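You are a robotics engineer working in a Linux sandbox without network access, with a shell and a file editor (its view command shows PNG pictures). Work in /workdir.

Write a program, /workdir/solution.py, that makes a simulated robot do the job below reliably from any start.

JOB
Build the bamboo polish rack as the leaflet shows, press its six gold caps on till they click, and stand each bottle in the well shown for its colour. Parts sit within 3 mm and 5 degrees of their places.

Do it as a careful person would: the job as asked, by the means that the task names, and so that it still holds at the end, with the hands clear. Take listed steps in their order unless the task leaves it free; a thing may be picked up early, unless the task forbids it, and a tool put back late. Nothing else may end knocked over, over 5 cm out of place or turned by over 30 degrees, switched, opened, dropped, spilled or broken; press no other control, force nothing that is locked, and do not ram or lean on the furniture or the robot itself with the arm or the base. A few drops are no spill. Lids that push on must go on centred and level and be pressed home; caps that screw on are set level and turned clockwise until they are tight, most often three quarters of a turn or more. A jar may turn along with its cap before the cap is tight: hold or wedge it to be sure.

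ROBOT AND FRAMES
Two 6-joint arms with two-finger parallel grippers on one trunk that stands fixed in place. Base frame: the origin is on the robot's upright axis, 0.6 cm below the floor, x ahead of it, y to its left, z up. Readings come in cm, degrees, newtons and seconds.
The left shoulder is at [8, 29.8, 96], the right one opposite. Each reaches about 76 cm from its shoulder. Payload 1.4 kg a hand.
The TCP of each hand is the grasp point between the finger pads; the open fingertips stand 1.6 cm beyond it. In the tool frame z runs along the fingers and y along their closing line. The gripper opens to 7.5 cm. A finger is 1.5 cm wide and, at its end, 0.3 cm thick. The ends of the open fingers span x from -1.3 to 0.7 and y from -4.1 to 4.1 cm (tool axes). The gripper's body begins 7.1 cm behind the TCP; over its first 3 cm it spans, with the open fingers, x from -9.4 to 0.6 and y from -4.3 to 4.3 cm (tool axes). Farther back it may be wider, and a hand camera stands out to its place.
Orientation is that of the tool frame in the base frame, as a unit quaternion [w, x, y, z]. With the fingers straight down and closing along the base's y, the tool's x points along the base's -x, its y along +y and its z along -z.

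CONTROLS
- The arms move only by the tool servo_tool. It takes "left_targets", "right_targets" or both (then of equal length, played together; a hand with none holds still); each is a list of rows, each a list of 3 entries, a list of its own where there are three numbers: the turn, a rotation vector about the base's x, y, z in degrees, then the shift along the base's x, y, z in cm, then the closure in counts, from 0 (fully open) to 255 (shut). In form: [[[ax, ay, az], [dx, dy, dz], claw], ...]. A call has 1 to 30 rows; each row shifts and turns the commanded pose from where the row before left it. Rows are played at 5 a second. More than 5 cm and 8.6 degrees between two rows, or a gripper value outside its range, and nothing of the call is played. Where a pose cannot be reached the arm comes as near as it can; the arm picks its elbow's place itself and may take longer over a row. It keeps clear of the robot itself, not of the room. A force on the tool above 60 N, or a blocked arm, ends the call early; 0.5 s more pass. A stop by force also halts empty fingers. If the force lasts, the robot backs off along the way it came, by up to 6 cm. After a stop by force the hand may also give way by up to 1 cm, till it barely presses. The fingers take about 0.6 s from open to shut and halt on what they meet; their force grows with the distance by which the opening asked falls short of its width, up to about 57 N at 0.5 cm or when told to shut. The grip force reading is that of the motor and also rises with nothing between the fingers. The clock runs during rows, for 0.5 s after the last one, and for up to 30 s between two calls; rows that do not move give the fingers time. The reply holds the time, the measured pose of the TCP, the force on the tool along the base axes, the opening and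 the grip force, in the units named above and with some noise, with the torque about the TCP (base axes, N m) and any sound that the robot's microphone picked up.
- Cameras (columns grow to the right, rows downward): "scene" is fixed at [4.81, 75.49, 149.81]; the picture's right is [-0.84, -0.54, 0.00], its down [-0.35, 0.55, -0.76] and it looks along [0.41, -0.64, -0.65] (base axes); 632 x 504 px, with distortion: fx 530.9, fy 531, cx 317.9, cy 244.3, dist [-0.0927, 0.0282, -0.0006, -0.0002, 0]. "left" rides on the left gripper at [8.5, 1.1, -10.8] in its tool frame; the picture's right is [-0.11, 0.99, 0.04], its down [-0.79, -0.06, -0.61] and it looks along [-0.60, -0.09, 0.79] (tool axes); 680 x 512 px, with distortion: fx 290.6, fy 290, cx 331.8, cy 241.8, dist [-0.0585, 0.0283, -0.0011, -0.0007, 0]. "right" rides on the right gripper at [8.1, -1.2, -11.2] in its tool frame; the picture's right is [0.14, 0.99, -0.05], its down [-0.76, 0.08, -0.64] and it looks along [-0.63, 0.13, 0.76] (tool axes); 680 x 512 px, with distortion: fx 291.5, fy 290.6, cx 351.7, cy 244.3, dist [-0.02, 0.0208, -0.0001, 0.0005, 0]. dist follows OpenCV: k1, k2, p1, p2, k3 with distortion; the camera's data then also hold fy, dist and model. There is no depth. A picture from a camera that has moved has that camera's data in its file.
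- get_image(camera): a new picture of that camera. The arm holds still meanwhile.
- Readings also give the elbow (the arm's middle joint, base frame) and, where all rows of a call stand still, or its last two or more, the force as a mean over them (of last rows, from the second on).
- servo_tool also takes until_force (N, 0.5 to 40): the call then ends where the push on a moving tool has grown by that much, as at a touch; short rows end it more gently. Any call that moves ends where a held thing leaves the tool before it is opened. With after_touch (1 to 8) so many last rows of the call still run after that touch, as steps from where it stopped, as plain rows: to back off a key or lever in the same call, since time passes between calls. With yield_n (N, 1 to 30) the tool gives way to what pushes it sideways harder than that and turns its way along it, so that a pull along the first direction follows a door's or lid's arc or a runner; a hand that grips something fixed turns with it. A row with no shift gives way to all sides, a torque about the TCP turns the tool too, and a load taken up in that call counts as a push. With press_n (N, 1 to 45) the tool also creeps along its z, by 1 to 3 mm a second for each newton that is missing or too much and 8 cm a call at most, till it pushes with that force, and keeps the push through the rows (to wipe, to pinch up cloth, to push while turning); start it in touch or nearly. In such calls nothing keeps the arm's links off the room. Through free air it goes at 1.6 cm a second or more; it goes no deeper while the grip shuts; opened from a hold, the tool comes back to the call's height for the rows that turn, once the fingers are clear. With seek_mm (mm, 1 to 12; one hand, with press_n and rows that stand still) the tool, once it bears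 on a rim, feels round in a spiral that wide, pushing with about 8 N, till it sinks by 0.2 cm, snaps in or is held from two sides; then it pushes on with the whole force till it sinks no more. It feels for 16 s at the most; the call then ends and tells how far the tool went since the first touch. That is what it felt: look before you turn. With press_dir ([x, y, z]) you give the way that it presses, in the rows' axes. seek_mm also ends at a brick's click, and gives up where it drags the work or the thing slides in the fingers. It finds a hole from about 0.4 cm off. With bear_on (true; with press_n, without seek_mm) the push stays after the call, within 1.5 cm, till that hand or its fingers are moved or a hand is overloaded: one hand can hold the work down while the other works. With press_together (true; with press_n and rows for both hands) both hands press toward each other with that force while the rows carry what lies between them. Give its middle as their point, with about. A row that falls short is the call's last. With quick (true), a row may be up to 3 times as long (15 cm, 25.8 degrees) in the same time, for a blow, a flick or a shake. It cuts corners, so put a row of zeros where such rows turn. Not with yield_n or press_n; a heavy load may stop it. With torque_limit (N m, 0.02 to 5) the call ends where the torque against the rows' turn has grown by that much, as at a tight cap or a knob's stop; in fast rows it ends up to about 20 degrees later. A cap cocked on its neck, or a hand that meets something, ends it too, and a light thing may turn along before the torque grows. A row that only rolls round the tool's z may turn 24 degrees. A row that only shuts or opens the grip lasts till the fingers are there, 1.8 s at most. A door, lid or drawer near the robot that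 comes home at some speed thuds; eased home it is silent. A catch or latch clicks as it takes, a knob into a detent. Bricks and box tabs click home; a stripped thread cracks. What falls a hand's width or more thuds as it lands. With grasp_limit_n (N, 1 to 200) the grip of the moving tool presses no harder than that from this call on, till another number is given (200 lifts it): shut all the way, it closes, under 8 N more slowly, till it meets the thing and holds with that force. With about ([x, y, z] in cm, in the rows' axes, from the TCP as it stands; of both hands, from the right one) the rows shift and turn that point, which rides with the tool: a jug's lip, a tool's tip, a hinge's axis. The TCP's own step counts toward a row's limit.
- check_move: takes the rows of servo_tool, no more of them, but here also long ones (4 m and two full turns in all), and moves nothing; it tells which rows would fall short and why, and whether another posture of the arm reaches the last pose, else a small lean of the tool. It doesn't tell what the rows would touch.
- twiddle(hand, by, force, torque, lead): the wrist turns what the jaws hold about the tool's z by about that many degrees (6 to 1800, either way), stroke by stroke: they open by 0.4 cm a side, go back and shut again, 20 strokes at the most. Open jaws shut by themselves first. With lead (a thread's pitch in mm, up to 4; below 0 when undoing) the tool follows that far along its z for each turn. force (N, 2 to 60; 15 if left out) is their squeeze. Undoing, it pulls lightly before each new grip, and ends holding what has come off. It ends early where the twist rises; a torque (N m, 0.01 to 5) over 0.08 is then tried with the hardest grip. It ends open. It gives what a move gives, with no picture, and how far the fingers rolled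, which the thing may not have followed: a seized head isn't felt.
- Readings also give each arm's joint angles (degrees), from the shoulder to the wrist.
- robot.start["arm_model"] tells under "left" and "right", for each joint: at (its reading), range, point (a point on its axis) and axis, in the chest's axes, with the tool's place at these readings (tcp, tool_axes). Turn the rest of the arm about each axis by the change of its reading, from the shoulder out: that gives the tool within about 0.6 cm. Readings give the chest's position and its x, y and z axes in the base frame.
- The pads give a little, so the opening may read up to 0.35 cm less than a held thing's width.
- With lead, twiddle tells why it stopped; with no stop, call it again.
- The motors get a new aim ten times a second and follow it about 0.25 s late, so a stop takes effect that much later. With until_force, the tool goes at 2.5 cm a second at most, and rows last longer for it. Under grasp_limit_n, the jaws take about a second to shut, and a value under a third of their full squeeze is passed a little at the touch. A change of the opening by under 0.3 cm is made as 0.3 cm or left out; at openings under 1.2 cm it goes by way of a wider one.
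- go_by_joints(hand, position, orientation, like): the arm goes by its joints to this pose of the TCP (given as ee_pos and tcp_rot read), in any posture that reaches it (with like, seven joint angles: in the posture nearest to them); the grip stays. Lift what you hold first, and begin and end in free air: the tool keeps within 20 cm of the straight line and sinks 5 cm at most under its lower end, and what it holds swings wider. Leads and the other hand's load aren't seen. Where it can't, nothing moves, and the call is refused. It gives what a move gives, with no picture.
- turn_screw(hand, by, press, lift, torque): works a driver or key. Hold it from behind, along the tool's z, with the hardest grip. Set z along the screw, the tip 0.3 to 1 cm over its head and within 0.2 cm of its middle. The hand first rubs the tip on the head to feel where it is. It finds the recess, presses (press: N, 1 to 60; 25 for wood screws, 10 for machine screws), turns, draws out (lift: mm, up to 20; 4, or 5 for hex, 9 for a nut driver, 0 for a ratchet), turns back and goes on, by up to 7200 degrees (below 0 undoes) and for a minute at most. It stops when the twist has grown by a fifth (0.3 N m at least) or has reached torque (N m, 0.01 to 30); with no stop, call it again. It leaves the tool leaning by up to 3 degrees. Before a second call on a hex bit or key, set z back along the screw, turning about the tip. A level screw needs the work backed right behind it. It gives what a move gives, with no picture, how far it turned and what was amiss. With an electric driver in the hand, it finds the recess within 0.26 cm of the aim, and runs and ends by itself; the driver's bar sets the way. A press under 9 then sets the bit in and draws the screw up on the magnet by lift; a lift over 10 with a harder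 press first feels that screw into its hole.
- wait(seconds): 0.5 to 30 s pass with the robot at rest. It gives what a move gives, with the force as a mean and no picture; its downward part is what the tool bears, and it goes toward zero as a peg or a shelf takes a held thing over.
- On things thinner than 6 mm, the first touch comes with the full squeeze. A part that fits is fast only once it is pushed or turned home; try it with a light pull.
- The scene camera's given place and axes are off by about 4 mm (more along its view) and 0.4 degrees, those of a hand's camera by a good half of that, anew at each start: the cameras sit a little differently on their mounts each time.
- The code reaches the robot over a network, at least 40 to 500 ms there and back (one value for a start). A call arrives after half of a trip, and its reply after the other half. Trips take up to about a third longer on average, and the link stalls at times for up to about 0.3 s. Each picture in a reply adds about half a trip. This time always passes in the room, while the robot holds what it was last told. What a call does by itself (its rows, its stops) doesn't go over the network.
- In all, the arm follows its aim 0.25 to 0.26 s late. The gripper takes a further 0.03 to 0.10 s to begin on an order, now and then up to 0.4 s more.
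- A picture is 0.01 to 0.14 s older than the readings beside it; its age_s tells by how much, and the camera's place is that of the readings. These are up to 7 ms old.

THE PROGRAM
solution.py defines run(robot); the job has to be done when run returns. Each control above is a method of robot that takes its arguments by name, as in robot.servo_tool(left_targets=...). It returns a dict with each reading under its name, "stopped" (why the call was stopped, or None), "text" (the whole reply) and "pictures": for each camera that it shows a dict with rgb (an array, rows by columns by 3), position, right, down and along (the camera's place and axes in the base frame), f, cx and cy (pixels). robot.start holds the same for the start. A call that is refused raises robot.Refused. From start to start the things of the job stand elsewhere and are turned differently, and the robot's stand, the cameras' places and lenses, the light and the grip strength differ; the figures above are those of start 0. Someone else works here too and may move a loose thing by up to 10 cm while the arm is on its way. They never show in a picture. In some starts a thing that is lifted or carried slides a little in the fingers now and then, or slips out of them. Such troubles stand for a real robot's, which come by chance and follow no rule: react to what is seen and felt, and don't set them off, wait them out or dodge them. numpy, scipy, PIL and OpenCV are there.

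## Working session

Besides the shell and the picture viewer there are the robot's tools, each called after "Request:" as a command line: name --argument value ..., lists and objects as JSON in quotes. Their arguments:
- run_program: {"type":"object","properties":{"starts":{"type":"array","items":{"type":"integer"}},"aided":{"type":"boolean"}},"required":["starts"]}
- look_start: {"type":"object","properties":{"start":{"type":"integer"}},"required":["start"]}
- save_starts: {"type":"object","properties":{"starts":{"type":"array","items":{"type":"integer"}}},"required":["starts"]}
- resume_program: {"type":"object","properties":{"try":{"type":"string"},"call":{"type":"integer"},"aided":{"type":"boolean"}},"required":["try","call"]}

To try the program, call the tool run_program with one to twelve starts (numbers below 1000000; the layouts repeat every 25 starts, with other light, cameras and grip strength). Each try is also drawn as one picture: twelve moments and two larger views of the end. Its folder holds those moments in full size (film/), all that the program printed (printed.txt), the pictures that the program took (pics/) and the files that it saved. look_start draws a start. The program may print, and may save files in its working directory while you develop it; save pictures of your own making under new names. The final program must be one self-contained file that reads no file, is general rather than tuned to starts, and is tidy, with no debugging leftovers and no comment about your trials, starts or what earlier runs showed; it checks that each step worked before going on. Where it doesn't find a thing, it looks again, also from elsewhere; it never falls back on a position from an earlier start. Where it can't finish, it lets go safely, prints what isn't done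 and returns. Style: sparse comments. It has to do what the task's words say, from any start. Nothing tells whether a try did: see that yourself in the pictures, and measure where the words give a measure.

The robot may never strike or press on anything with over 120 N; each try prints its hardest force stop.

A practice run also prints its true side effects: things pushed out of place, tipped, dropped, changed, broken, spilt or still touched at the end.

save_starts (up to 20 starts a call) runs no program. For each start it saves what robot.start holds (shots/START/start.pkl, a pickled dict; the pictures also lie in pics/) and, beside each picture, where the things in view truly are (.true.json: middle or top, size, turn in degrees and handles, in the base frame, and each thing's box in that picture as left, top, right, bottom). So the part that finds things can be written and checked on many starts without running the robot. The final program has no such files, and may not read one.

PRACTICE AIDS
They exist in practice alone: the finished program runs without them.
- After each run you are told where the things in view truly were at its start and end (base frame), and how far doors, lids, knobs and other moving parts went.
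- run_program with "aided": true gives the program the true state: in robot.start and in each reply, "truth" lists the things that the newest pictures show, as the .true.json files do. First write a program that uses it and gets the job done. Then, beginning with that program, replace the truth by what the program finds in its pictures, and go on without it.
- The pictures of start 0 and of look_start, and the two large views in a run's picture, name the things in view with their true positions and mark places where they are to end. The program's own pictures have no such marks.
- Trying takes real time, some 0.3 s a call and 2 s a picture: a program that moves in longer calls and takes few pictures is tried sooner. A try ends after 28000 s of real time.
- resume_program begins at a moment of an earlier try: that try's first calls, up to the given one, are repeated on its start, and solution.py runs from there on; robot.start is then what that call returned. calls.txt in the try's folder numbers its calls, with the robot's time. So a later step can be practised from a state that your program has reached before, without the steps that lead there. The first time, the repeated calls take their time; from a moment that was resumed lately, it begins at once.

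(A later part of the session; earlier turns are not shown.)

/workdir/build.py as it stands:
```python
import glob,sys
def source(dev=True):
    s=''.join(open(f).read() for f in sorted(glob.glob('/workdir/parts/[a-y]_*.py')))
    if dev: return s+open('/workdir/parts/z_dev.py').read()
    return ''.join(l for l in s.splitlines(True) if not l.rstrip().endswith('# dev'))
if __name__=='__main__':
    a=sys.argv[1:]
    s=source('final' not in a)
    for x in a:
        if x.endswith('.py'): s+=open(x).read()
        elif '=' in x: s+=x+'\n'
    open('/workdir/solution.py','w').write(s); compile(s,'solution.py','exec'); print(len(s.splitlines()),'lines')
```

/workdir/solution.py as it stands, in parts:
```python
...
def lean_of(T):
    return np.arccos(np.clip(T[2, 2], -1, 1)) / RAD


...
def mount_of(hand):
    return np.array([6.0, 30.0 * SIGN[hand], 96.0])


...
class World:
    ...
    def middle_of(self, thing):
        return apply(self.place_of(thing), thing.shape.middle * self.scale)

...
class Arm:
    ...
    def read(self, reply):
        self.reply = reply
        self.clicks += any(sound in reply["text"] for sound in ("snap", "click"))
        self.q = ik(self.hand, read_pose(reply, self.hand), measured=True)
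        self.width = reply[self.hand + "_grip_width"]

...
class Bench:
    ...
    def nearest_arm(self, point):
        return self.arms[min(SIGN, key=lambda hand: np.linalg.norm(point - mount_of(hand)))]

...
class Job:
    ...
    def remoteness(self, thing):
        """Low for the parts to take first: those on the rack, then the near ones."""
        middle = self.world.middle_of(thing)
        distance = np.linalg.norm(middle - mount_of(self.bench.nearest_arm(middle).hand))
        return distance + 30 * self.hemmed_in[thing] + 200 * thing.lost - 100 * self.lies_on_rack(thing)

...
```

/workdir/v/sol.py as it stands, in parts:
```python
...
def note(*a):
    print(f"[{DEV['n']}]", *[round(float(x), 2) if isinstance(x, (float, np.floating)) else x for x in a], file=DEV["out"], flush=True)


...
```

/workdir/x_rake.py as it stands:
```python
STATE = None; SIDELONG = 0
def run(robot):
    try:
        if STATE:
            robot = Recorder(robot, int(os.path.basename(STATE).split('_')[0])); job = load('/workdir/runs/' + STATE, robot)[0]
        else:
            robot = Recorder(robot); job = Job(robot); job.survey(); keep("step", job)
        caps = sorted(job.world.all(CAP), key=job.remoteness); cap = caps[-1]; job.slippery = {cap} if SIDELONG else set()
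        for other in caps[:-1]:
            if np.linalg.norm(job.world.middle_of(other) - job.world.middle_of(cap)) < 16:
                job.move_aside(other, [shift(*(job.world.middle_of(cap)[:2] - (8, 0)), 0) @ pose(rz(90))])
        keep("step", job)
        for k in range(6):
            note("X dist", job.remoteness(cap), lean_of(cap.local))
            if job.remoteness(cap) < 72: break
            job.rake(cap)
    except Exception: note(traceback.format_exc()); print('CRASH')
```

```bash
cd /workdir && cp v/final_060.py solution.py && wc -l solution.py parts/*.py && ls runs | tail -30
```

```text
  2462 solution.py
   217 parts/a_math.py
   137 parts/b_shapes.py
   128 parts/c_view.py
   548 parts/d_world.py
   103 parts/e_leaflet.py
   245 parts/f_arm.py
   308 parts/g_survey.py
   296 parts/h_plan.py
   104 parts/i_fit.py
   430 parts/j_job.py
    80 parts/z_dev.py
  5058 total
058_start141
058_start142
058_start143
058_start144
058_start145
058_start146
058_start151
059_start147
059_start150
059_start152
059_start153
059_start154
059_start155
059_start157
059_start160
059_start173
059_start174
060_start156
060_start158
060_start159
060_start161
060_start162
060_start163
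060_start166
060_start167
060_start168
060_start169
061_start153
061_start163
062_start163
```

```bash
cd /workdir && sed -n 150,260p parts/j_job.py && sed -n 170,215p parts/h_plan.py
```

```text
            if go_in(wary):
                break
            note("MISFIT", thing.shape.name)  # dev
            self.inspect(arm)
        else:
            raise Trouble(f"the {thing.shape.name} wouldn't go in")
        self.world.reframe(thing, inv(way))
        self.release(arm, self.bench.base, stop.height)
        self.built[place] = thing
        if caught():
            self.done.add((self.press, place))
        elif not self.sits(place):
            self.world.loosen(thing, np.array([3, 3, 1, 0.2, 0.2, 0.2]))
            self.verify([place], arm)

    def verify(self, places, arm):
        """Looks from more and more sides till each of these parts has been seen in its place."""
        target = np.mean([self.world.middle_of(self.built[place]) for place in places], 0)
        arm.open_on_the_way(FULL_OPENING)
        try:
            for way in SEARCH_LOOKS:
                if places and arm.look_at(target, [way]):
                    places = [place for place in places if not self.sits(place)]
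        finally:
            for thing in map(self.built.pop, places):
                thing.lost = thing.fit is None or thing.fits_worse(0.6, 0.4)
        if places:
            raise Trouble(f"a {places[0][0].name} doesn't sit in its place")

    def move_aside(self, thing, kept_free):
        pick, put = self.planner.aside(thing, kept_free=kept_free)
        note("ASIDE", thing.shape.name, pick.arm.hand, pick.T[:2, 3], put.T[:2, 3])  # dev
        self.pick(thing, pick)
        self.put_down(put)

    def make_room(self, thing):
        """Deals with a part that no grip gets at. The margin kept from the wall shrinks for a part that lies in it."""
        self.hemmed_in[thing] += 1
        obstacle = self.planner.obstacle(thing)
        if obstacle:
            self.move_aside(obstacle, [shift(*self.world.middle_of(thing)[:2], 0)])
        elif self.world.middle_of(thing)[1] < self.world.right_limit + 4:
            self.world.right_limit -= 0.8
        else:
            self.rake(thing)

    def rake(self, thing):
        """Draws a part nearer or into the open with the shut fingers. A cap that stays behind is next tried the other way."""
        def fingers(offset):
            return pose(R, self.world.top_of(thing) + offset - R @ touch)

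        before = self.world.middle_of(thing)
        arm, R, touch, stroke, force = self.planner.rake(thing, thing in self.slippery)
        note("RAKE", thing.shape.name, self.world.top_of(thing), 180 - lean_of(R), touch, stroke)  # dev
        self.bench.use(arm.hand).open_on_the_way(3)
        arm.travel(arm.joints(fingers(3 * UP)))
        self.confirm(thing, arm)
        arm.grip(0)
        arm.slide(fingers(0.6 * UP))
        arm.look()
        arm.slide(fingers(0.4 * UP if force else 0))
        arm.trim(0.1)
        path = [arm.joints(fingers(share * stroke)) for share in np.r_[0, 0, 0, np.linspace(0, 1, 14), 1, 1]]
        push = (0.1 * stroke - UP) * force
        thing.lost = True
        arm.play(path, [arm.push_for(q, push * (min(1, k / 8), min(1, k / 8), min(1, k / 2)), touch) for k, q in enumerate(path)])
        thing.local = shift(*stroke) @ thing.local
        arm.lift(4, learn=0)
        self.bench.find_again(thing)
        if thing.shape is CAP and np.linalg.norm(self.world.middle_of(thing) - before) < 1:
            self.slippery ^= {thing}

    def check_base(self):
        base = self.bench.base
        if base.lost or base.fits_worse(0.3, 0) and all(thing.fit is None or thing.fits_worse(0.4, 0.4) for thing in self.built.values()):
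            base.lost = True
            raise Trouble("the base isn't where it was")

    def sits(self, place):
        """Whether the last picture shows the part in its place."""
        thing = self.built[place]
        off = inv(self.seat(place)) @ self.world.place_of(thing)
        note("  seated", twist_of(off), thing.fit)  # dev
        seen = thing.fit is not None and not thing.fits_worse(0.6, 0.4)
        return seen and np.linalg.norm(off[:2, 3]) < 0.35 and abs(off[2, 3]) < 0.5 and lean_of(off) < (3 if thing.shape.period else 6)

    def fetch_base(self):
        """Clears a way and drags the bare base by its rim to within a short reach."""
        world, base = self.world, self.bench.base
        for _ in range(3):
            way, blocking = self.planner.base_move()
            if not way:
                break
            for thing in sorted(blocking, key=lambda thing: -thing.shape.skin[:, 2].max()):
                self.move_aside(thing, way)
            keep("step", self)  # dev
            stop = self.planner.base_grip(way)
            arm = stop.arm
            self.grasp(base, stop)
            start, in_hand = base.local, inv(arm.tool()) @ base.local
            step = (way[-1] - start)[:3, 3]
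            shares = (1 - np.cos(np.linspace(0, np.pi, 8 + int(np.linalg.norm(step))))) / 2
            path = [arm.joints(blend(start, way[-1], share) @ inv(in_hand)) for share in shares]
            base.lost = True
            arm.play(path, [arm.push_for(q, BASE_DRAG * unit(step), in_hand[:3, 3]) for q in path])
            arm.play([arm.q] * 3)
            world.put(base, None, level(arm.tool() @ in_hand, 0), on_table(0.5, 3))
            arm.grip(stop.hold.opening)
            arm.lift(4)
            arm.open_on_the_way(FULL_OPENING)
            arm.look_at(base.local[:3, 3], SEARCH_LOOKS[:2])
        """A loose part that can be moved and keeps the hand from the best grip on a thing."""
        T, s = self.world.place_of(thing), self.world.scale
        loose = [other for other in self.world.standing() if other not in (thing, self.bench.base) and not other.carrier]
        for stop in self.best_few(self.stops(thing, T, list(holds(thing.shape, s)), ignore=loose), 1):
            for other in loose:
                in_the_way = not self.stop(stop.arm, thing, stop.hold, T, ignore=set(loose) - {other})
                if in_the_way and self.stops(other, other.local, list(holds(other.shape, s))):
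                    return other
        return None

    def drags(self, thing, offset):
        """Ways to draw a part along by its top: cost, turn of the tool, tool point over the part, stroke, force."""
        strokes = np.array([rz(turn) @ unit(offset) * -RAKE_STROKE for turn in ((0,) if thing.shape is CAP else range(0, 360, 30))])
        room = np.min([self.room_for(thing, np.array([shift(*share * stroke) @ thing.local for stroke in strokes])) / share
                       for share in (0.3, 1)], 0)
        stroke = strokes[np.argmin(np.abs(np.linalg.norm(offset + strokes, axis=1) - 38) ** 2 / 80 - np.minimum(room, 4))]
        rolls, tips, force = ((-90, 90), (0, 0.3, 0.55), 0.7) if thing.shape is CAP else ([0], [0], 2)
        for tilt, roll, tip in itertools.product(range(-30, 72, 2), rolls, tips):
            R = tool_rot(np.arctan2(offset[1], offset[0]) / RAD, tilt, roll)
            touch = np.array([-0.1, -0.45 * np.sign(R[2, 1]), 0.7 + tip] if roll else [0.05 + 0.55 * np.sign(tilt), 0, 1.6])
            yield ((tilt - (54 if roll else 30)) / 12) ** 2 + 3 * tip, R, touch, stroke, force

    def shoves(self, cap, offset):
        """Ways to push a cap along with the side of the fingers, which slant so that it comes nearer."""
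        for tilt, side, slant, tip in itertools.product(range(58, 72, 2), (-1, 1), range(0, 41, 5), (0, 0.3, 0.5)):
            R = tool_rot(np.arctan2(offset[1], offset[0]) / RAD + side * slant, tilt, side * 90)
            stroke = RAKE_STROKE * rz(side * (16 - 12 * tip)) @ R[:, 0]
            if self.room_for(cap, np.array([shift(*share * stroke) @ cap.local for share in (0.4, 0.7, 1)])).min() > 0.3:
                yield stroke @ unit(offset) + 3 * tip - 10, R, np.array([1.8, 0, 0.55 + tip]), stroke, 0

    def rake(self, thing, sidelong):
        """How to move a part that no grip gets at with the shut fingers."""
        world, top = self.world, self.world.top_of(thing)
        arm = self.bench.nearest_arm(top)
        offset, options = (top - mount_of(arm.hand)) * (1, 1, 0), []
        for cost, R, touch, stroke, force in [*self.drags(thing, offset), *(self.shoves(thing, offset) if sidelong else ())]:
            way = [world.joints(arm.hand, pose(R, top + step - R @ touch)) for step in (3 * UP, 0, stroke / 2, stroke)]
            if all(within_limits(q, -2) for q in way) and arm.clearance(way, 0, ignore=[thing], tips=0.5).min() > (0.3 if force else 0):
                options.append((cost + min(5, max(map(strain, way))), R, touch, stroke, force))
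        if not options or thing.carrier or thing.in_holder:
            raise Trouble(f"a {thing.shape.name} can't be reached")
        return arm, *min(options, key=lambda option: option[0])[1:]

    def room_for(self, thing, poses, kept_free=()):
        """For each pose, the gap between a part's footprint and all else on the table."""
        skin, s = thing.shape.skin, self.world.scale
```

```bash
cd /workdir && python3 - <<'E'
s=open('x_rake.py').read()
s=s.replace('''            note("X dist", job.remoteness(cap), lean_of(cap.local))
            if job.remoteness(cap) < 72: break
''','''            p = job.world.middle_of(cap); d = np.linalg.norm((p - mount_of(job.bench.nearest_arm(p).hand))[:2])
            note("X dist", d, p, lean_of(cap.local))
            if d < 70: break
''')
open('x_rake.py','w').write(s)
E
python3 build.py x_rake.py 'STATE="061_start163/state/066_step.pkl"'; grep -n "RAKE_STROKE\b" parts/*.py | head
```

```text
2615 lines
parts/h_plan.py:6:RAKE_STROKE = 5.0
parts/h_plan.py:182:        strokes = np.array([rz(turn) @ unit(offset) * -RAKE_STROKE for turn in ((0,) if thing.shape is CAP else range(0, 360, 30))])
parts/h_plan.py:196:            stroke = RAKE_STROKE * rz(side * (16 - 12 * tip)) @ R[:, 0]
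```

Request:
resume_program --try "061_start163" --call 66 --aided true

```text
start 163: the program ran to its end; ended at 256 s after 112 calls; force stops 0; side effects: none; picture: runs/063_start163/film.png
truly, at the start (base frame, cm): rack base middle [47.2, 4.9, 75.0], turned -79.0 degrees; stepped side middle [54.1, 32.9, 79.5], turned 173.0 degrees; stepped side middle [59.1, 32.3, 79.5], turned 173.0 degrees; bamboo shelf middle [35.7, -25.0, 74.7], turned -82.0 degrees; gel polish bottle middle [28.1, 13.3, 77.6], turned -146.0 degrees; gel polish bottle middle [37.5, 42.4, 77.6], turned -39.0 degrees; gel polish bottle middle [27.6, 20.6, 77.6], turned 162.0 degrees; bamboo shelf middle [43.1, -24.0, 74.7], turned -80.0 degrees; gel polish bottle middle [32.9, 15.5, 77.6], turned -76.0 degrees; gel polish bottle middle [32.6, 32.5, 77.6], turned -115.0 degrees; gel polish bottle middle [46.0, 39.8, 77.6], turned 93.0 degrees; bamboo shelf middle [50.5, -23.2, 74.7], turned -81.0 degrees; gel polish bottle middle [29.8, 41.2, 77.6], turned -137.0 degrees; gel polish bottle middle [29.6, 25.8, 77.6], turned -154.0 degrees; gel polish bottle middle [40.7, 22.2, 77.6], turned -74.0 degrees; locking cap middle [59.1, -9.0, 74.9], turned -82.0 degrees
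truly, at the end (base frame, cm): rack base middle [47.2, 4.9, 75.0], turned -79.0 degrees; stepped side middle [54.1, 32.9, 79.5], turned 173.0 degrees; stepped side middle [59.1, 32.3, 79.5], turned 173.0 degrees; bamboo shelf middle [35.7, -25.0, 74.7], turned -82.0 degrees; gel polish bottle middle [28.1, 13.3, 77.6], turned -146.0 degrees; gel polish bottle middle [37.5, 42.4, 77.6], turned -39.0 degrees; gel polish bottle middle [27.6, 20.6, 77.6], turned 162.0 degrees; bamboo shelf middle [43.1, -24.0, 74.7], turned -80.0 degrees; gel polish bottle middle [32.9, 15.5, 77.6], turned -76.0 degrees; gel polish bottle middle [32.6, 32.5, 77.6], turned -115.0 degrees; gel polish bottle middle [46.0, 39.8, 77.6], turned 93.0 degrees; bamboo shelf middle [50.5, -23.2, 74.7], turned -81.0 degrees; gel polish bottle middle [29.6, 25.8, 77.6], turned -154.0 degrees; gel polish bottle middle [40.7, 22.2, 77.6], turned -74.0 degrees; locking cap middle [59.1, -9.0, 74.9], turned -82.0 degrees; locking cap middle [80.7, -27.6, 74.9], turned -101.0 degrees
```

```bash
cd /workdir && grep -E "RAKE|X dist|refound|Trouble|Error" runs/063_start163/out.txt | cut -c1-220; tail -30 runs/063_start163/out.txt | cut -c1-200
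```

```text
[82] X dist 74.68 [ 80.68 -30.48   0.76] 0.01
[82] RAKE cap [ 80.68 -30.48   1.51] 68.0 [-0.1   0.45  1.  ] [-5.    0.03 -0.  ]
[99] refound scores [np.float64(1.3095238095238095)]
[99] refound cap 20 [ 75.6  -30.45   0.76] [ 80.54 -30.47  -0.07] 0.15 [([59.1, -9.0, 74.9], 0)]
[101] refound posture [0.87 0.  ] 0.92 180 [([59.1, -9.0, 74.9], 0)]
[101] X dist 74.39 [ 80.39 -30.51   0.72] 90.06
[101] RAKE cap [ 80.39 -30.51   1.48] 68.0 [1.8  0.   0.85] [-1.04  4.89 -0.  ]
[115] refound scores [np.float64(1.3252470799640612)]
[115] refound cap 20 [ 79.32 -25.61   0.72] [ 81.19 -27.59   0.04] 0.33 [([59.1, -9.0, 74.9], 0)]
[118] refound posture [0.9 0. ] 0.91 180 [([59.1, -9.0, 74.9], 0)]
[118] X dist 75.13 [ 81.09 -27.63   0.7 ] 90.09
[118] RAKE cap [ 81.09 -27.63   1.47] 70.0 [-0.1   0.45  1.25] [-5.   -0.16 -0.  ]
[131] refound scores [np.float64(1.3016621743036838)]
[131] refound cap 20 [ 76.   -27.77   0.71] [ 81.06 -27.58   0.03] 0.45 [([59.1, -9.0, 74.9], 0)]
[133] refound posture [0.9 0. ] 0.94 180 [([59.1, -9.0, 74.9], 0)]
[133] X dist 75.06 [ 81.02 -27.63   0.72] 90.07
[133] RAKE cap [ 81.02 -27.63   1.48] 70.0 [-0.1   0.45  1.25] [-5.   -0.16 -0.  ]
[148] refound scores [np.float64(1.3393980233602876)]
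[148] refound cap 20 [ 75.98 -27.78   0.73] [ 81.4  -27.71  -0.09] 0.14 [([59.1, -9.0, 74.9], 0)]
[150] refound posture [0.9 0. ] 0.9 0 [([59.1, -9.0, 74.9], 0)]
[150] X dist 75.36 [ 81.33 -27.68   0.74] 0.01
[150] RAKE cap [ 81.33 -27.68   1.49] 70.0 [-0.1   0.45  1.25] [-5.   -0.15 -0.  ]
[162] refound scores [np.float64(1.3252470799640612)]
[162] refound cap 20 [ 76.24 -27.78   0.77] [ 81.13 -27.74   0.06] 1.05 [([59.1, -9.0, 74.9], 0)]
[164] refound posture [0.94 0.  ] 0.88 180 [([59.1, -9.0, 74.9], 0)]
[164] X dist 75.22 [ 81.18 -27.71   0.74] 0.01
[164] RAKE cap [ 81.18 -27.71   1.49] 70.0 [-0.1   0.45  1.25] [-5.   -0.15 -0.  ]
[176] refound scores [np.float64(1.3661275831087152)]
[176] refound cap 20 [ 76.14 -27.82   0.77] [ 81.34 -27.72  -0.13] 0.35 [([59.1, -9.0, 74.9], 0)]
[178] refound posture [0.94 0.  ] 0.95 180 [([59.1, -9.0, 74.9], 0)]
[123]   fit cap20:0.35
[124]   trim [ 0.03 -0.04  0.01]
[128] resnap [-0.01 -0.22  0.53 -0.21 -0.1   0.01]
[131] refound scores [np.float64(1.3016621743036838)]
[131] refound cap 20 [ 76.   -27.77   0.71] [ 81.06 -27.58   0.03] 0.45 [([59.1, -9.0, 74.9], 0)]
[133] refound posture [0.9 0. ] 0.94 180 [([59.1, -9.0, 74.9], 0)]
[133] X dist 75.06 [ 81.02 -27.63   0.72] 90.07
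[133] RAKE cap [ 81.02 -27.63   1.48] 70.0 [-0.1   0.45  1.25] [-5.   -0.16 -0.  ]
[135]   before grip 0.42 0.05
[138]   retrack True ['cap'] 0.27 0.46
[139]   trim [0.   0.14 0.17]
[140]   trim [-0.02 -0.14  0.01]
[141]   trim [0.09 0.07 0.28]
[148] refound scores [np.float64(1.3393980233602876)]
[148] refound cap 20 [ 75.98 -27.78   0.73] [ 81.4  -27.71  -0.09] 0.14 [([59.1, -9.0, 74.9], 0)]
[150] refound posture [0.9 0. ] 0.9 0 [([59.1, -9.0, 74.9], 0)]
[150] X dist 75.36 [ 81.33 -27.68   0.74] 0.01
[150] RAKE cap [ 81.33 -27.68   1.49] 70.0 [-0.1   0.45  1.25] [-5.   -0.15 -0.  ]
[152]   before grip 0.88 0.07
[156]   trim [ 0.02 -0.07  0.  ]
[162] refound scores [np.float64(1.3252470799640612)]
[162] refound cap 20 [ 76.24 -27.78   0.77] [ 81.13 -27.74   0.06] 1.05 [([59.1, -9.0, 74.9], 0)]
[164] refound posture [0.94 0.  ] 0.88 180 [([59.1, -9.0, 74.9], 0)]
[164] X dist 75.22 [ 81.18 -27.71   0.74] 0.01
[164] RAKE cap [ 81.18 -27.71   1.49] 70.0 [-0.1   0.45  1.25] [-5.   -0.15 -0.  ]
[166]   before grip 0.92 0.05
[170]   trim [0.08 0.03 0.03]
[176] refound scores [np.float64(1.3661275831087152)]
[176] refound cap 20 [ 76.14 -27.82   0.77] [ 81.34 -27.72  -0.13] 0.35 [([59.1, -9.0, 74.9], 0)]
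[178] refound posture [0.94 0.  ] 0.95 180 [([59.1, -9.0, 74.9], 0)]
```

```bash
cd /workdir && cat parts/h_plan.py | sed -n 1,170p
```

```text
# ---------------------------------------------------------------- choosing how to carry a part

RELAY_COST = 3.3
RAKE_STROKE = 5.0


class Hold:
    """A way to grip a part: the tool's pose in the part's frame, with the pads' middle at the given point.
    A part may be let go askew, to tip into its rest; the landing hold then tells how the hand stands to that rest."""

    def __init__(self, R, point, width, cost, floor=0.2, precise=True, slack=1.5, landing=None):
        tips = lattice((-0.5, 0.6), (-width / 2 - 0.5, width / 2 + 0.5), [1.6 - PAD]) @ R.T
        self.point = np.array([point[0], point[1], max(point[2], floor - tips[:, 2].min())])
        self.tool = pose(R, self.point - PAD * R[:, 2])
        self.width, self.cost, self.precise, self.landing = width, cost, precise, landing or self
        self.opening = min(width + slack, FULL_OPENING)
        corners = [lattice((-0.5, 0.6), (-self.opening / 2 - 0.3, self.opening / 2 + 0.3), [1.6]), lattice([-9.8], (-4.3, 4.3), [-5.9])]
        self.corners = apply(self.tool, np.vstack(corners))

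    def lowest(self, T):
        """How low fingertips and gripper come with the part at T."""
        return (self.corners @ T[2, :3]).min() + T[2, 3]


def holds(shape, s):
    if shape is BASE:
        for end, y, tilt in itertools.product((-1, 1), (-5, -2.5, 0), (0, 10, 20, 30)):
            yield Hold(tool_rot(90, tilt), (end * 10.93 * s, y * s, 0), 1.75 * s, (tilt / 30) ** 2, 0.95 * s, slack=0.85)
    elif shape is SIDE:
        for heading, tilt in itertools.product((90, -90), range(-10, 51, 10)):
            for cost, point in enumerate([(0, 2.3, 3.7), (0, 4.6, 5.8), (0, -1, 3.4)]):
                yield Hold(tool_rot(heading, tilt), np.array(point) * s, 1.2 * s, cost / 2 + ((tilt - 15) / 25) ** 2)
        for heading, tilt in itertools.product((0, 180), range(-60, 71, 10)):
            R, cost = tool_rot(heading, tilt), 1.5 + ((tilt - 10) / 25) ** 2
            yield Hold(R, (0, 5 * s, 0), 5 * s, cost, 5.6 * s, -20 <= tilt <= 40)
            if abs(tilt) >= 40:
                yield Hold(R, (-0.5 * np.sign(R[0, 2]), 5 * s, 0), 5 * s, cost + 4, 5.6 * s, False)
    elif shape is SHELF:
        for x, tilt in itertools.product((0, -2.5, 2.5, -5, -7.5), range(0, 41, 10)):
            for skew in (0, -6, 6) if tilt < 30 else (0,):
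                cost = (x / 3) ** 2 + ((tilt - 8) / 25) ** 2 + abs(skew)
                yield Hold(rx(skew) @ tool_rot(0, tilt), (x * s, 0, 0), 4.7 * s, cost, 0.25, abs(x) < 6 and not skew)
    elif shape is CAP:
        for tilt in (-34, -20, 0, 12, 24, 34, 42, 47, 51):
            yield Hold(tool_rot(0, tilt), (0, 0, 0.75), 1.6 * s, ((tilt - 12) / 22) ** 2, 0.3, -25 < tilt < 45)
        for way in (-1, 1):
            for tilt in (57, 147):
                yield fallen_cap_hold(tool_rot(0, way * tilt), s, 6, fallen_cap_hold(tool_rot(0, way * (tilt - 24)), s, 0))
            for R in (tool_rot(0, way * 90), tool_rot(0, way * 123), rx(way * 90)):
                yield fallen_cap_hold(R, s, 10)
    else:
        for tilt in (-120, -90, -60, -45, -20, 0, 12, 24, 36, 48, 62, 90, 120):
            yield Hold(tool_rot(0, tilt), (0, 0, 5.2 * s), 1.55 * s, ((tilt - 12) / 30) ** 2, precise=abs(tilt) < 70)


def fallen_cap_hold(R, s, cost, landing=None):
    return Hold(R, 0.7 * UP - 0.3 * R[:, 2], 1.6 * s, cost, -np.inf, False, landing=landing)


def variants(shape, T):
    """The poses in which a part looks as it does at T."""
    if shape is BASE:
        return [T]
    if not shape.period and abs(T[2, 2]) < 0.7:
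        T = T @ pose(rz(np.arctan2(T[2, 1], T[2, 0]) / RAD))
    return [T @ pose(rz(turn)) for turn in range(0, 360, shape.period or 15)]


def strain(q):
    """How awkward a configuration is."""
    if not within_limits(q):
        return np.inf
    spare = np.r_[np.minimum(q - LOW_LIMIT, HIGH_LIMIT - q), body_gap(q) - 1 if q[2] + 2 * abs(q[0]) > 120 else 3]
    if spare[-1] < -0.6:
        return np.inf
    return 2 * (np.maximum(0, 1 - spare / (10, 10, 30, 10, 10, 10, 3)) ** 2).sum() + ((q[[0, 4, 5]] / (90, 50, 150)) ** 2).sum()


class Stop:
    """One end of a carry: an arm with a hold on the part at pose T, which it comes to from a height above."""

    def __init__(self, arm, hold, T, height, cost):
        self.arm, self.hold, self.T, self.height, self.cost = arm, hold, T, height, cost


class Planner:
    def __init__(self, bench):
        self.bench, self.world = bench, bench.world

    def stop(self, arm, thing, hold, T, entry=None, ignore=()):
        """The best way for this arm and hold to get at the part at pose T. The entry is the motion from T to where fitting starts."""
        world, shape, best, bound = self.world, thing.shape, None, np.inf
        bottom, top = np.sort(apply(T, shape.skin * world.scale)[:, 2])[[0, -1]]
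        options = [(strain(world.joints(arm.hand, U @ hold.tool)), U) for U in variants(shape, T) if hold.lowest(U) > bottom]
        for cost, U in sorted(options, key=lambda option: option[0]):
            if cost >= bound:
                break
            height = max(3.5, top + 2 - apply(U, hold.point)[2])
            moves = [shift(0, 0, h) for h in (0, 1.5, height)] + ([] if entry is None else [entry, raised(entry, 3.5)])
            way = [world.joints(arm.hand, move @ U @ hold.tool) for move in moves]
            if not all(within_limits(q, 0 if entry is None else 2) and q[2] > LOW_LIMIT[2] + 4 for q in way):
                continue
            itself = [] if shape is BASE else [(shape, U)]
            gap = arm.clearance(way[:3], hold.opening, ignore=[thing, *ignore], extra=itself, floor=-0.6, tips=0.5).min()
            cost = max([cost] + [strain(q) for q in way[2:4]]) + 4 * max(0, 1 - gap / 0.9) ** 2
            if gap > 0.3 and cost < bound:
                best, bound = Stop(arm, hold, U, height, cost), cost
        return best

    def stops(self, thing, T, choices, entry=None, ignore=()):
        stops = [self.stop(arm, thing, hold, T, entry, ignore) for arm in self.bench.arms.values() for hold in choices]
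        return sorted(filter(None, stops), key=lambda stop: stop.cost + stop.hold.cost)

    def base_move(self):
        """The way to where the arms' levers are short enough to press each cap home, and the parts that stand in it."""
        world, base, s = self.world, self.bench.base, self.world.scale
        moves = lattice(np.arange(-15, 6), np.arange(-14, 15), (-16, -8, 0, 8, 16))
        poses = np.array([shift(x, y, 0) @ base.local @ pose(rz(turn)) for x, y, turn in moves])
        pegs = apply_all(poses, lattice((-SLOT_X, SLOT_X), ROW_Y, [0]) * s)
        lever = np.min([np.linalg.norm((pegs - mount_of(hand))[..., :2], axis=2) for hand in SIGN], 0).max(1)
        costs = (np.maximum(0, lever - 45.3) / 1.2) ** 2 + (np.maximum(0, 39 - poses[:, 0, 3]) / 2) ** 2 + 8 * poses[:, 0, 0] ** 2
        costs += 1.5 * moves.any(1) + 0.05 * np.linalg.norm(moves * (1, 1, 0.3), axis=1)
        others = [thing for thing in world.standing() if thing is not base and not thing.carrier]
        feet = [apply(thing.local, thing.shape.skin * s) * (1, 1, 0) + 0.8 * UP for thing in others]
        rim = loop(oblong(11.8, 9))[:, :3] * s
        best, bound = ([], []), costs[~moves.any(1)][0]
        for k in np.argsort(costs):
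            if costs[k] >= bound:
                break
            way = [blend(base.local, poses[k], share) for share in (0.25, 0.5, 0.75, 1)]
            gaps = np.min([BASE.distance(apply(inv(T), np.vstack(feet)) / s) * s for T in way], 0)
            gaps = np.minimum.reduceat(gaps, np.cumsum([0] + [len(points) for points in feet[:-1]]))
            blocking = [thing for thing, gap in zip(others, gaps) if gap < (3 if thing.in_holder else 1.6)]
            overhang = np.maximum(0, 0.5 - self.bench.room_at(apply_all(np.array(way), rim).reshape(-1, 3)))
            cost = costs[k] + sum({SIDE: 100, SHELF: 4}.get(thing.shape, 1.0) for thing in blocking) + 0.3 * (overhang ** 2).sum()
            if cost < bound:
                best, bound = (way, blocking), cost
        note("base move", base.local[:2, 3], yaw_of(base.local), [(T[:2, 3], yaw_of(T)) for T in best[0][-1:]], [t.shape.name for t in best[1]], bound)  # dev
        return best

    def base_grip(self, way):
        """A hold on the base's rim with which one arm can drag it all the way."""
        base, options = self.bench.base, []
        for first in self.stops(base, base.local, list(holds(BASE, self.world.scale))):
            stops = [first] + [self.stop(first.arm, base, first.hold, T) for T in way]
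            if all(stops):
                options.append((first.hold.cost + first.cost + max(stop.cost for stop in stops), first))
        if not options:
            raise Trouble("the base can't be reached")
        return min(options, key=lambda option: option[0])[1]

    def presser(self, cap):
        """The hand with the shorter lever over a cap, and how to turn it."""
        top = self.world.top_of(cap)
        arm = self.bench.nearest_arm(top)
        hand, offset, options = arm.hand, top - mount_of(arm.hand), []
        for roll in range(-105, 106, 15):
            R = tool_rot(np.arctan2(offset[1], offset[0]) / RAD, 0, roll)
            way = [self.world.joints(hand, pose(R, top + UP * height - R @ FINGERTIPS)) for height in (0, 2.5)]
            cost = max(map(strain, way))
            if cost < np.inf and arm.clearance(way, 0.5, ignore=[cap]).min() > 0.5:
                options.append((cost, R))
        if not options:
            raise Trouble("a cap is too far away to be pressed")
        return hand, min(options, key=lambda option: option[0])[1]

    def obstacle(self, thing):
        """A loose part that can be moved and keeps the hand from the best grip on a thing."""
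```

```bash
cd /workdir && sed -n 1,150p parts/j_job.py; sed -n 260,430p parts/j_job.py
```

```text
# ---------------------------------------------------------------- the job

BASE_DRAG = 2.5
TRIES = 8
FRAME = [(SIDE, end) for end in (1, -1)] + [(SHELF, row) for row in range(3)]
PEGS = [(CAP, row, end) for row in (2, 1, 0) for end in (-1, 1)]
WELLS = [(BOTTLE, row, column) for row in (2, 1, 0) for column in (2, 1, 0)]


def between_pads(shape, local, point):
    """A part's pose in the tool once the closing fingers have centred and aligned it."""
    across = local[1, :3]
    if shape.period or abs(across[2]) > 0.7:
        across = np.sign(across) * (np.abs(across) == np.abs(across).max())
    else:
        across = unit(across * (1, 1, 0))
    grip = apply(local, point)
    turn = np.cross(local[:3, :3] @ across, (0, 1, 0)) / RAD
    return shift(0, -grip[1], 0) @ about(rot(turn * (np.linalg.norm(turn) < (4 if shape is CAP else 20))), grip) @ local


class Job:
    def __init__(self, robot):
        self.bench = Bench(robot)
        self.world, self.planner = self.bench.world, Planner(self.bench)
        self.bottles, self.built, self.done, self.slippery = [], {}, set(), set()
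        self.silent, self.hemmed_in = collections.Counter(), collections.Counter()

    def peg(self, end, row, height):
        """A point on a peg's axis, at a height above its step."""
        return apply(self.world.place_of(self.built[SIDE, end]), np.array([0, ROW_Y[row], STEP_TOP[row] + height]) * self.world.scale)

    def seat(self, place):
        """The pose that a part has to take, going by the parts that are already there."""
        shape, *index = place
        base, s = self.bench.base.local, self.world.scale
        if shape is SIDE:
            return base @ shift(index[0] * SLOT_X * s, 0, SLOT_FLOOR * s)
        if shape is SHELF:
            a, b = (self.peg(end, index[0], PEG_HEIGHT) for end in (-1, 1))
            return pose(rz(np.arctan2(*(b - a)[1::-1]) / RAD), (a + b) / 2 - UP * PEG_HEIGHT * s)
        if shape is CAP:
            return pose(base[:3, :3], self.peg(index[1], index[0], PEG_HEIGHT) - UP * (PEG_HEIGHT - SHELF_TOP) * s)
        return self.world.place_of(self.built[SHELF, index[0]]) @ shift(WELL_X[index[1]] * s, 0, WELL_FLOOR * s)

    def confirm(self, thing, arm):
        """Makes sure, just before the hand comes down, that nothing has been moved."""
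        expected = self.world.middle_of(thing)
        arm.look()
        note("  before grip", thing.fit, np.linalg.norm(self.world.middle_of(thing) - expected))  # dev
        if thing.just_found:
            thing.lost |= thing.fits_worse(0.55, 0.3)
        else:
            thing.lost |= thing.fits_worse(0.8, 0.55) or np.linalg.norm(self.world.middle_of(thing) - expected) > 1
        if any(other.lost and not other.missed for other in self.world.things):
            raise Trouble("a part isn't where it was")

    def grasp(self, thing, stop):
        arm, hold, world = self.bench.use(stop.arm.hand), stop.hold, self.world
        world.reframe(thing, inv(world.place_of(thing)) @ stop.T)
        arm.open_on_the_way(hold.opening)
        arm.travel(arm.joints(raised(stop.T @ hold.tool, stop.height)))
        self.confirm(thing, arm)
        if thing.shape is BASE:
            arm.slide(raised(thing.local @ hold.tool, 1.3))
            arm.look()
            arm.slide(raised(thing.local @ hold.tool, 1.0))
            arm.trim(0.1)
        arm.slide(world.place_of(thing) @ hold.tool)
        arm.trim(0.12)
        arm.grip(0)
        note("  grip", arm.width, hold.width, arm.reply[arm.hand + "_grasp_force"])  # dev
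        if abs(arm.width - hold.width) > 0.4:
            arm.grip(max(hold.opening, arm.width + 1))
            thing.lost = True
            raise Trouble(f"the {thing.shape.name} wasn't gripped")

    def pick(self, thing, stop):
        arm, world = stop.arm, self.world
        self.grasp(thing, stop)
        world.hand_over(thing, arm.hand, arm.hand, arm.q)
        world.constrain(thing, between_pads(thing.shape, thing.local, stop.hold.point), (0, 1, 0, 1, 0, 1),
                        (0.4, 1.0, 0.4, 0.05, 0.04, 0.05), PAD * UP)
        arm.held, arm.hold, arm.picked_at, thing.just_found = thing, stop.hold, arm.q, False
        arm.lift(3.5, learn=0.7)
        arm.look()

    def inspect(self, arm):
        """Looks how the held part sits in the fingers, over the bare spot that it came from."""
        arm.lift(2, learn=0)
        arm.travel(arm.lifted(arm.picked_at, 6))
        self.world.loosen(arm.held, after_slide(arm.held.shape), PAD * UP)
        arm.look()

    def release(self, arm, carrier, height):
        thing, arm.held = arm.held, None
        self.world.hand_over(thing, carrier, arm.hand, arm.q)
        self.world.loosen(thing, np.array([1, 1, 0.5, 0.06, 0.06, 0.08]))
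        arm.grip(arm.hold.opening)
        arm.lift(height)
        arm.look()

    def put_down(self, stop):
        arm, thing = stop.arm, stop.arm.held
        T = stop.T @ stop.hold.tool @ inv(arm.hold.tool)
        fitting = Fitting(arm, shift(*T[:3, 3]), T, np.zeros(3), (0, 0, 0), (0, 0, 3))
        arm.travel(arm.joints(fitting.tool()))
        arm.look()
        fitting.then(3, offset=(0, 0, 0.5)).then(3, offset=(0, 0, 0)).then(1, force=(0, 0, -1)).go()
        thing.lost = stop.hold is not arm.hold or lean_of(T) > 45
        self.release(arm, None, stop.height)

    def insert(self, thing, place, stop):
        arm, s = stop.arm, self.world.scale
        entry, fit = FITS[thing.shape]
        pivot, turn, offset = entry(s)
        way = pose(rz(round(yaw_of(inv(self.seat(place)) @ stop.T) / 15) * 15))

        def poised(height):
            seat = self.seat(place)
            return Fitting(arm, seat, seat @ way, pivot, turn, offset + UP * height)

        def still_held_as(known):
            arm.look()
            ends = thing.shape.skin * s * (1 if thing.shape.period else UP)
            note("  slid", np.linalg.norm(apply(known, ends) - apply(thing.local, ends), axis=1).max())  # dev
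            return np.linalg.norm(apply(known, ends) - apply(thing.local, ends), axis=1).max() < 0.4 and not thing.fits_worse(0.5, 0.3)

        def caught():
            return thing.shape is CAP and arm.clicks > clicks

        def go_in(wary):
            known = thing.local
            arm.travel(arm.joints(poised(3.5).tool()))
            for height in (0.9, 0.6):
                if not still_held_as(known) and wary:
                    return False
                self.check_base()
                fitting = poised(height)
                arm.slide(fitting.tool())
            arm.trim(0.1)
            keep("fit", self, place, stop, fitting)  # dev
            self.world.loosen(self.bench.base, on_table(0.15, 0.6))
            return fit(fitting, s) or caught()

        clicks = arm.clicks
        for wary in (True, True, False):
            if go_in(wary):
            arm.look_at(base.local[:3, 3], SEARCH_LOOKS[:2])
            note("dragged", arm.hand, base.local[:2, 3], yaw_of(base.local), base.fit)  # dev

    def press(self, place):
        """Presses a cap from straight above, ever harder, till it clicks. Pressed off centre, it cocks and needs another try."""
        def fingers(height):
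            return pose(R, self.world.top_of(cap) + UP * height - R @ (FINGERTIPS + (0, aside, 0)))

        def bear(forces):
            arm.play([q] * len(forces), [arm.push_for(q, -1.12 * force * UP, FINGERTIPS) for force in forces])

        if self.silent[place] == 3:
            return
        cap = self.built[place]
        hand, R = self.planner.presser(cap)
        arm = self.bench.use(hand)
        for aside in (0, 0.17, -0.17):
            arm.open_on_the_way(4)
            arm.travel(arm.joints(fingers(2)))
            arm.look()
            self.check_base()
            arm.grip(0)
            arm.slide(fingers(0.4))
            arm.trim(0.08)
            poised = fk(hand, arm.q)[2, 3]
            arm.slide(fingers(0), learn=0)
            q, clicks, force, felt = arm.aim, arm.clicks, 14, False
            # The jolt of a stiff cap going home may stop the arm.
            with contextlib.suppress(Trouble):
                bear([1, 4, 9, force])
                felt = poised - fk(hand, arm.q)[2, 3] < 1.25
                for force in (20, 26, 31, 35, 39, 43, 46, 49, 52) if felt else ():
                    bear([force] * 2)
                    if arm.clicks > clicks or arm.overdrive() > 14.6 or np.linalg.norm(arm.reply[hand + "_force"]) > 49:
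                        break
                note("  press", hand, aside, force, arm.reply[hand + "_force"], arm.overdrive(), arm.clicks > clicks)  # dev
                bear(np.linspace(force, 0, 8))
            if arm.clicks > clicks:
                self.done.add((self.press, place))
                del self.silent[place]
                return arm.lift(2, learn=0)
            arm.lift(2, learn=0)
            if not felt or cap.fits_worse(0, 0.3):
                break
        self.silent[place] += 1
        self.built.pop(place).lost = True
        raise Trouble("a cap didn't click")

    def found_on_peg(self, cap, place):
        """Accepts a cap that is on its peg already: it may have caught, and must not be pulled."""
        base, off = self.bench.base, inv(self.seat(place)) @ self.world.place_of(cap)
        note("  on peg?", twist_of(off))  # dev
        if np.linalg.norm(apply(off, CAP.middle) - CAP.middle) < 0.5 and lean_of(off) < 30:
            self.world.put(cap, base, inv(base.local) @ self.seat(place), np.array([1, 1, 0, 0.08, 0.08, 0.1]))
            self.built[place] = cap
        return place in self.built

    def install(self, place):
        shape, *index = place
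        if shape is BOTTLE:
            thing = self.bottles[3 * (2 - index[0]) + index[1]]
        else:
            thing = min(self.loose(shape), key=self.remoteness)
        for _ in range(7):
            if thing.lost:
                self.bench.find_again(thing)
            if shape is CAP and self.found_on_peg(thing, place):
                return
            pick, put, final = self.planner.carry(thing, self.seat(place))
            if not pick:
                self.make_room(thing)
                continue
            note("CARRY", shape.name, self.world.things.index(thing), index, pick.arm.hand, "tilt", round(180 - lean_of(pick.hold.tool)), pick.hold.point, pick.cost, put.cost, final)  # dev
            self.pick(thing, pick)
            del self.silent[place]
            if final:
                return self.insert(thing, place, put)
            self.put_down(put)
        raise Trouble(f"a {shape.name} couldn't be brought to its place")

    def remoteness(self, thing):
        """Low for the parts to take first: those on the rack, then the near ones."""
        middle = self.world.middle_of(thing)
        distance = np.linalg.norm(middle - mount_of(self.bench.nearest_arm(middle).hand))
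        return distance + 30 * self.hemmed_in[thing] + 200 * thing.lost - 100 * self.lies_on_rack(thing)

    def lies_on_rack(self, thing):
        points = apply(inv(self.bench.base.local) @ self.world.place_of(thing), thing.shape.skin * self.world.scale)
        return BASE.distance(points / self.world.scale * (1, 1, 0)).min() <= 0

    def loose(self, shape):
        return [thing for thing in self.world.all(shape) if thing not in self.built.values()]

    def free_hands(self):
        """After a trouble: backs off, and puts down whatever is still in the fingers."""
        for arm in self.bench.arms.values():
            if arm.held:
                arm.pause()
            if arm.held and arm.width < arm.hold.width - 0.6:
                self.world.hand_over(arm.held, None, arm.hand, arm.q)
                arm.held.lost, arm.held = True, None
            if arm.tool()[2, 3] < 18:
                arm.glide([arm.lifted(arm.q, height) for height in (1.5, 3)], 0.5, 0)
            if arm.held:
                thing = arm.held
                self.put_down(self.planner.aside(thing, [Stop(arm, arm.hold, arm.tool(), 0, 0)])[1])
                thing.lost = True

    def survey(self):
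        self.bottles = self.bench.survey()

    def check_bottles(self):
        self.verify(WELLS, self.bench.use(self.bench.nearest_arm(self.bench.base.local[:3, 3]).hand))

    def withdraw(self):
        for arm in self.bench.arms.values():
            arm.park()

    def pending(self):
        """The steps that are still to do, in the leaflet's order."""
        steps = [(self.survey,), (self.fetch_base,)]
        steps += [(self.install, place) for place in FRAME]
        steps += [(action, place) for place in PEGS for action in (self.install, self.press)]
        steps += [(self.install, place) for place in WELLS] + [(self.check_bottles,), (self.withdraw,)]
        return [step for step in steps if not (step[-1] in self.built if step[0] == self.install else step in self.done)]

    def build(self):
        troubles, troubled = collections.Counter(), False
        while self.pending():
            action, *arguments = step = self.pending()[0]
            if DEV.get("stop") == len(self.built) and self.bottles: return  # dev
            try:
                if troubled:
                    self.free_hands()
                keep("step", self)  # dev
                if self.bottles:
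                    self.bench.find_lost()
                action(*arguments)
                self.done.add(step)
                troubled = False
            except Trouble as trouble:
                note("TROUBLE", trouble)  # dev
                print(f"Trying again: {trouble}.")
                troubles[step] += 1
                troubled = True
                if troubles[step] == TRIES:
                    raise

    def let_go(self):
        """Leaves the table safely, as far as that can be done."""
        for action in (self.free_hands, self.free_hands, self.withdraw):
                action()
                self.done.add((action,))

    def report(self):
        for action, *places in self.pending():
            print("Not done:", action.__name__.replace("_", " "), *[f"{shape.name} {index}" for shape, *index in places])
        for _, *index in self.silent:
            print(f"Not confirmed: no click was heard from cap {index}")


def run(robot):
    job = Job(robot)
    try:
        job.build()
    except Exception as trouble:
        import traceback; traceback.print_exc()  # dev
        print(f"Giving up: {trouble}.")
        job.let_go()
    job.report()
```

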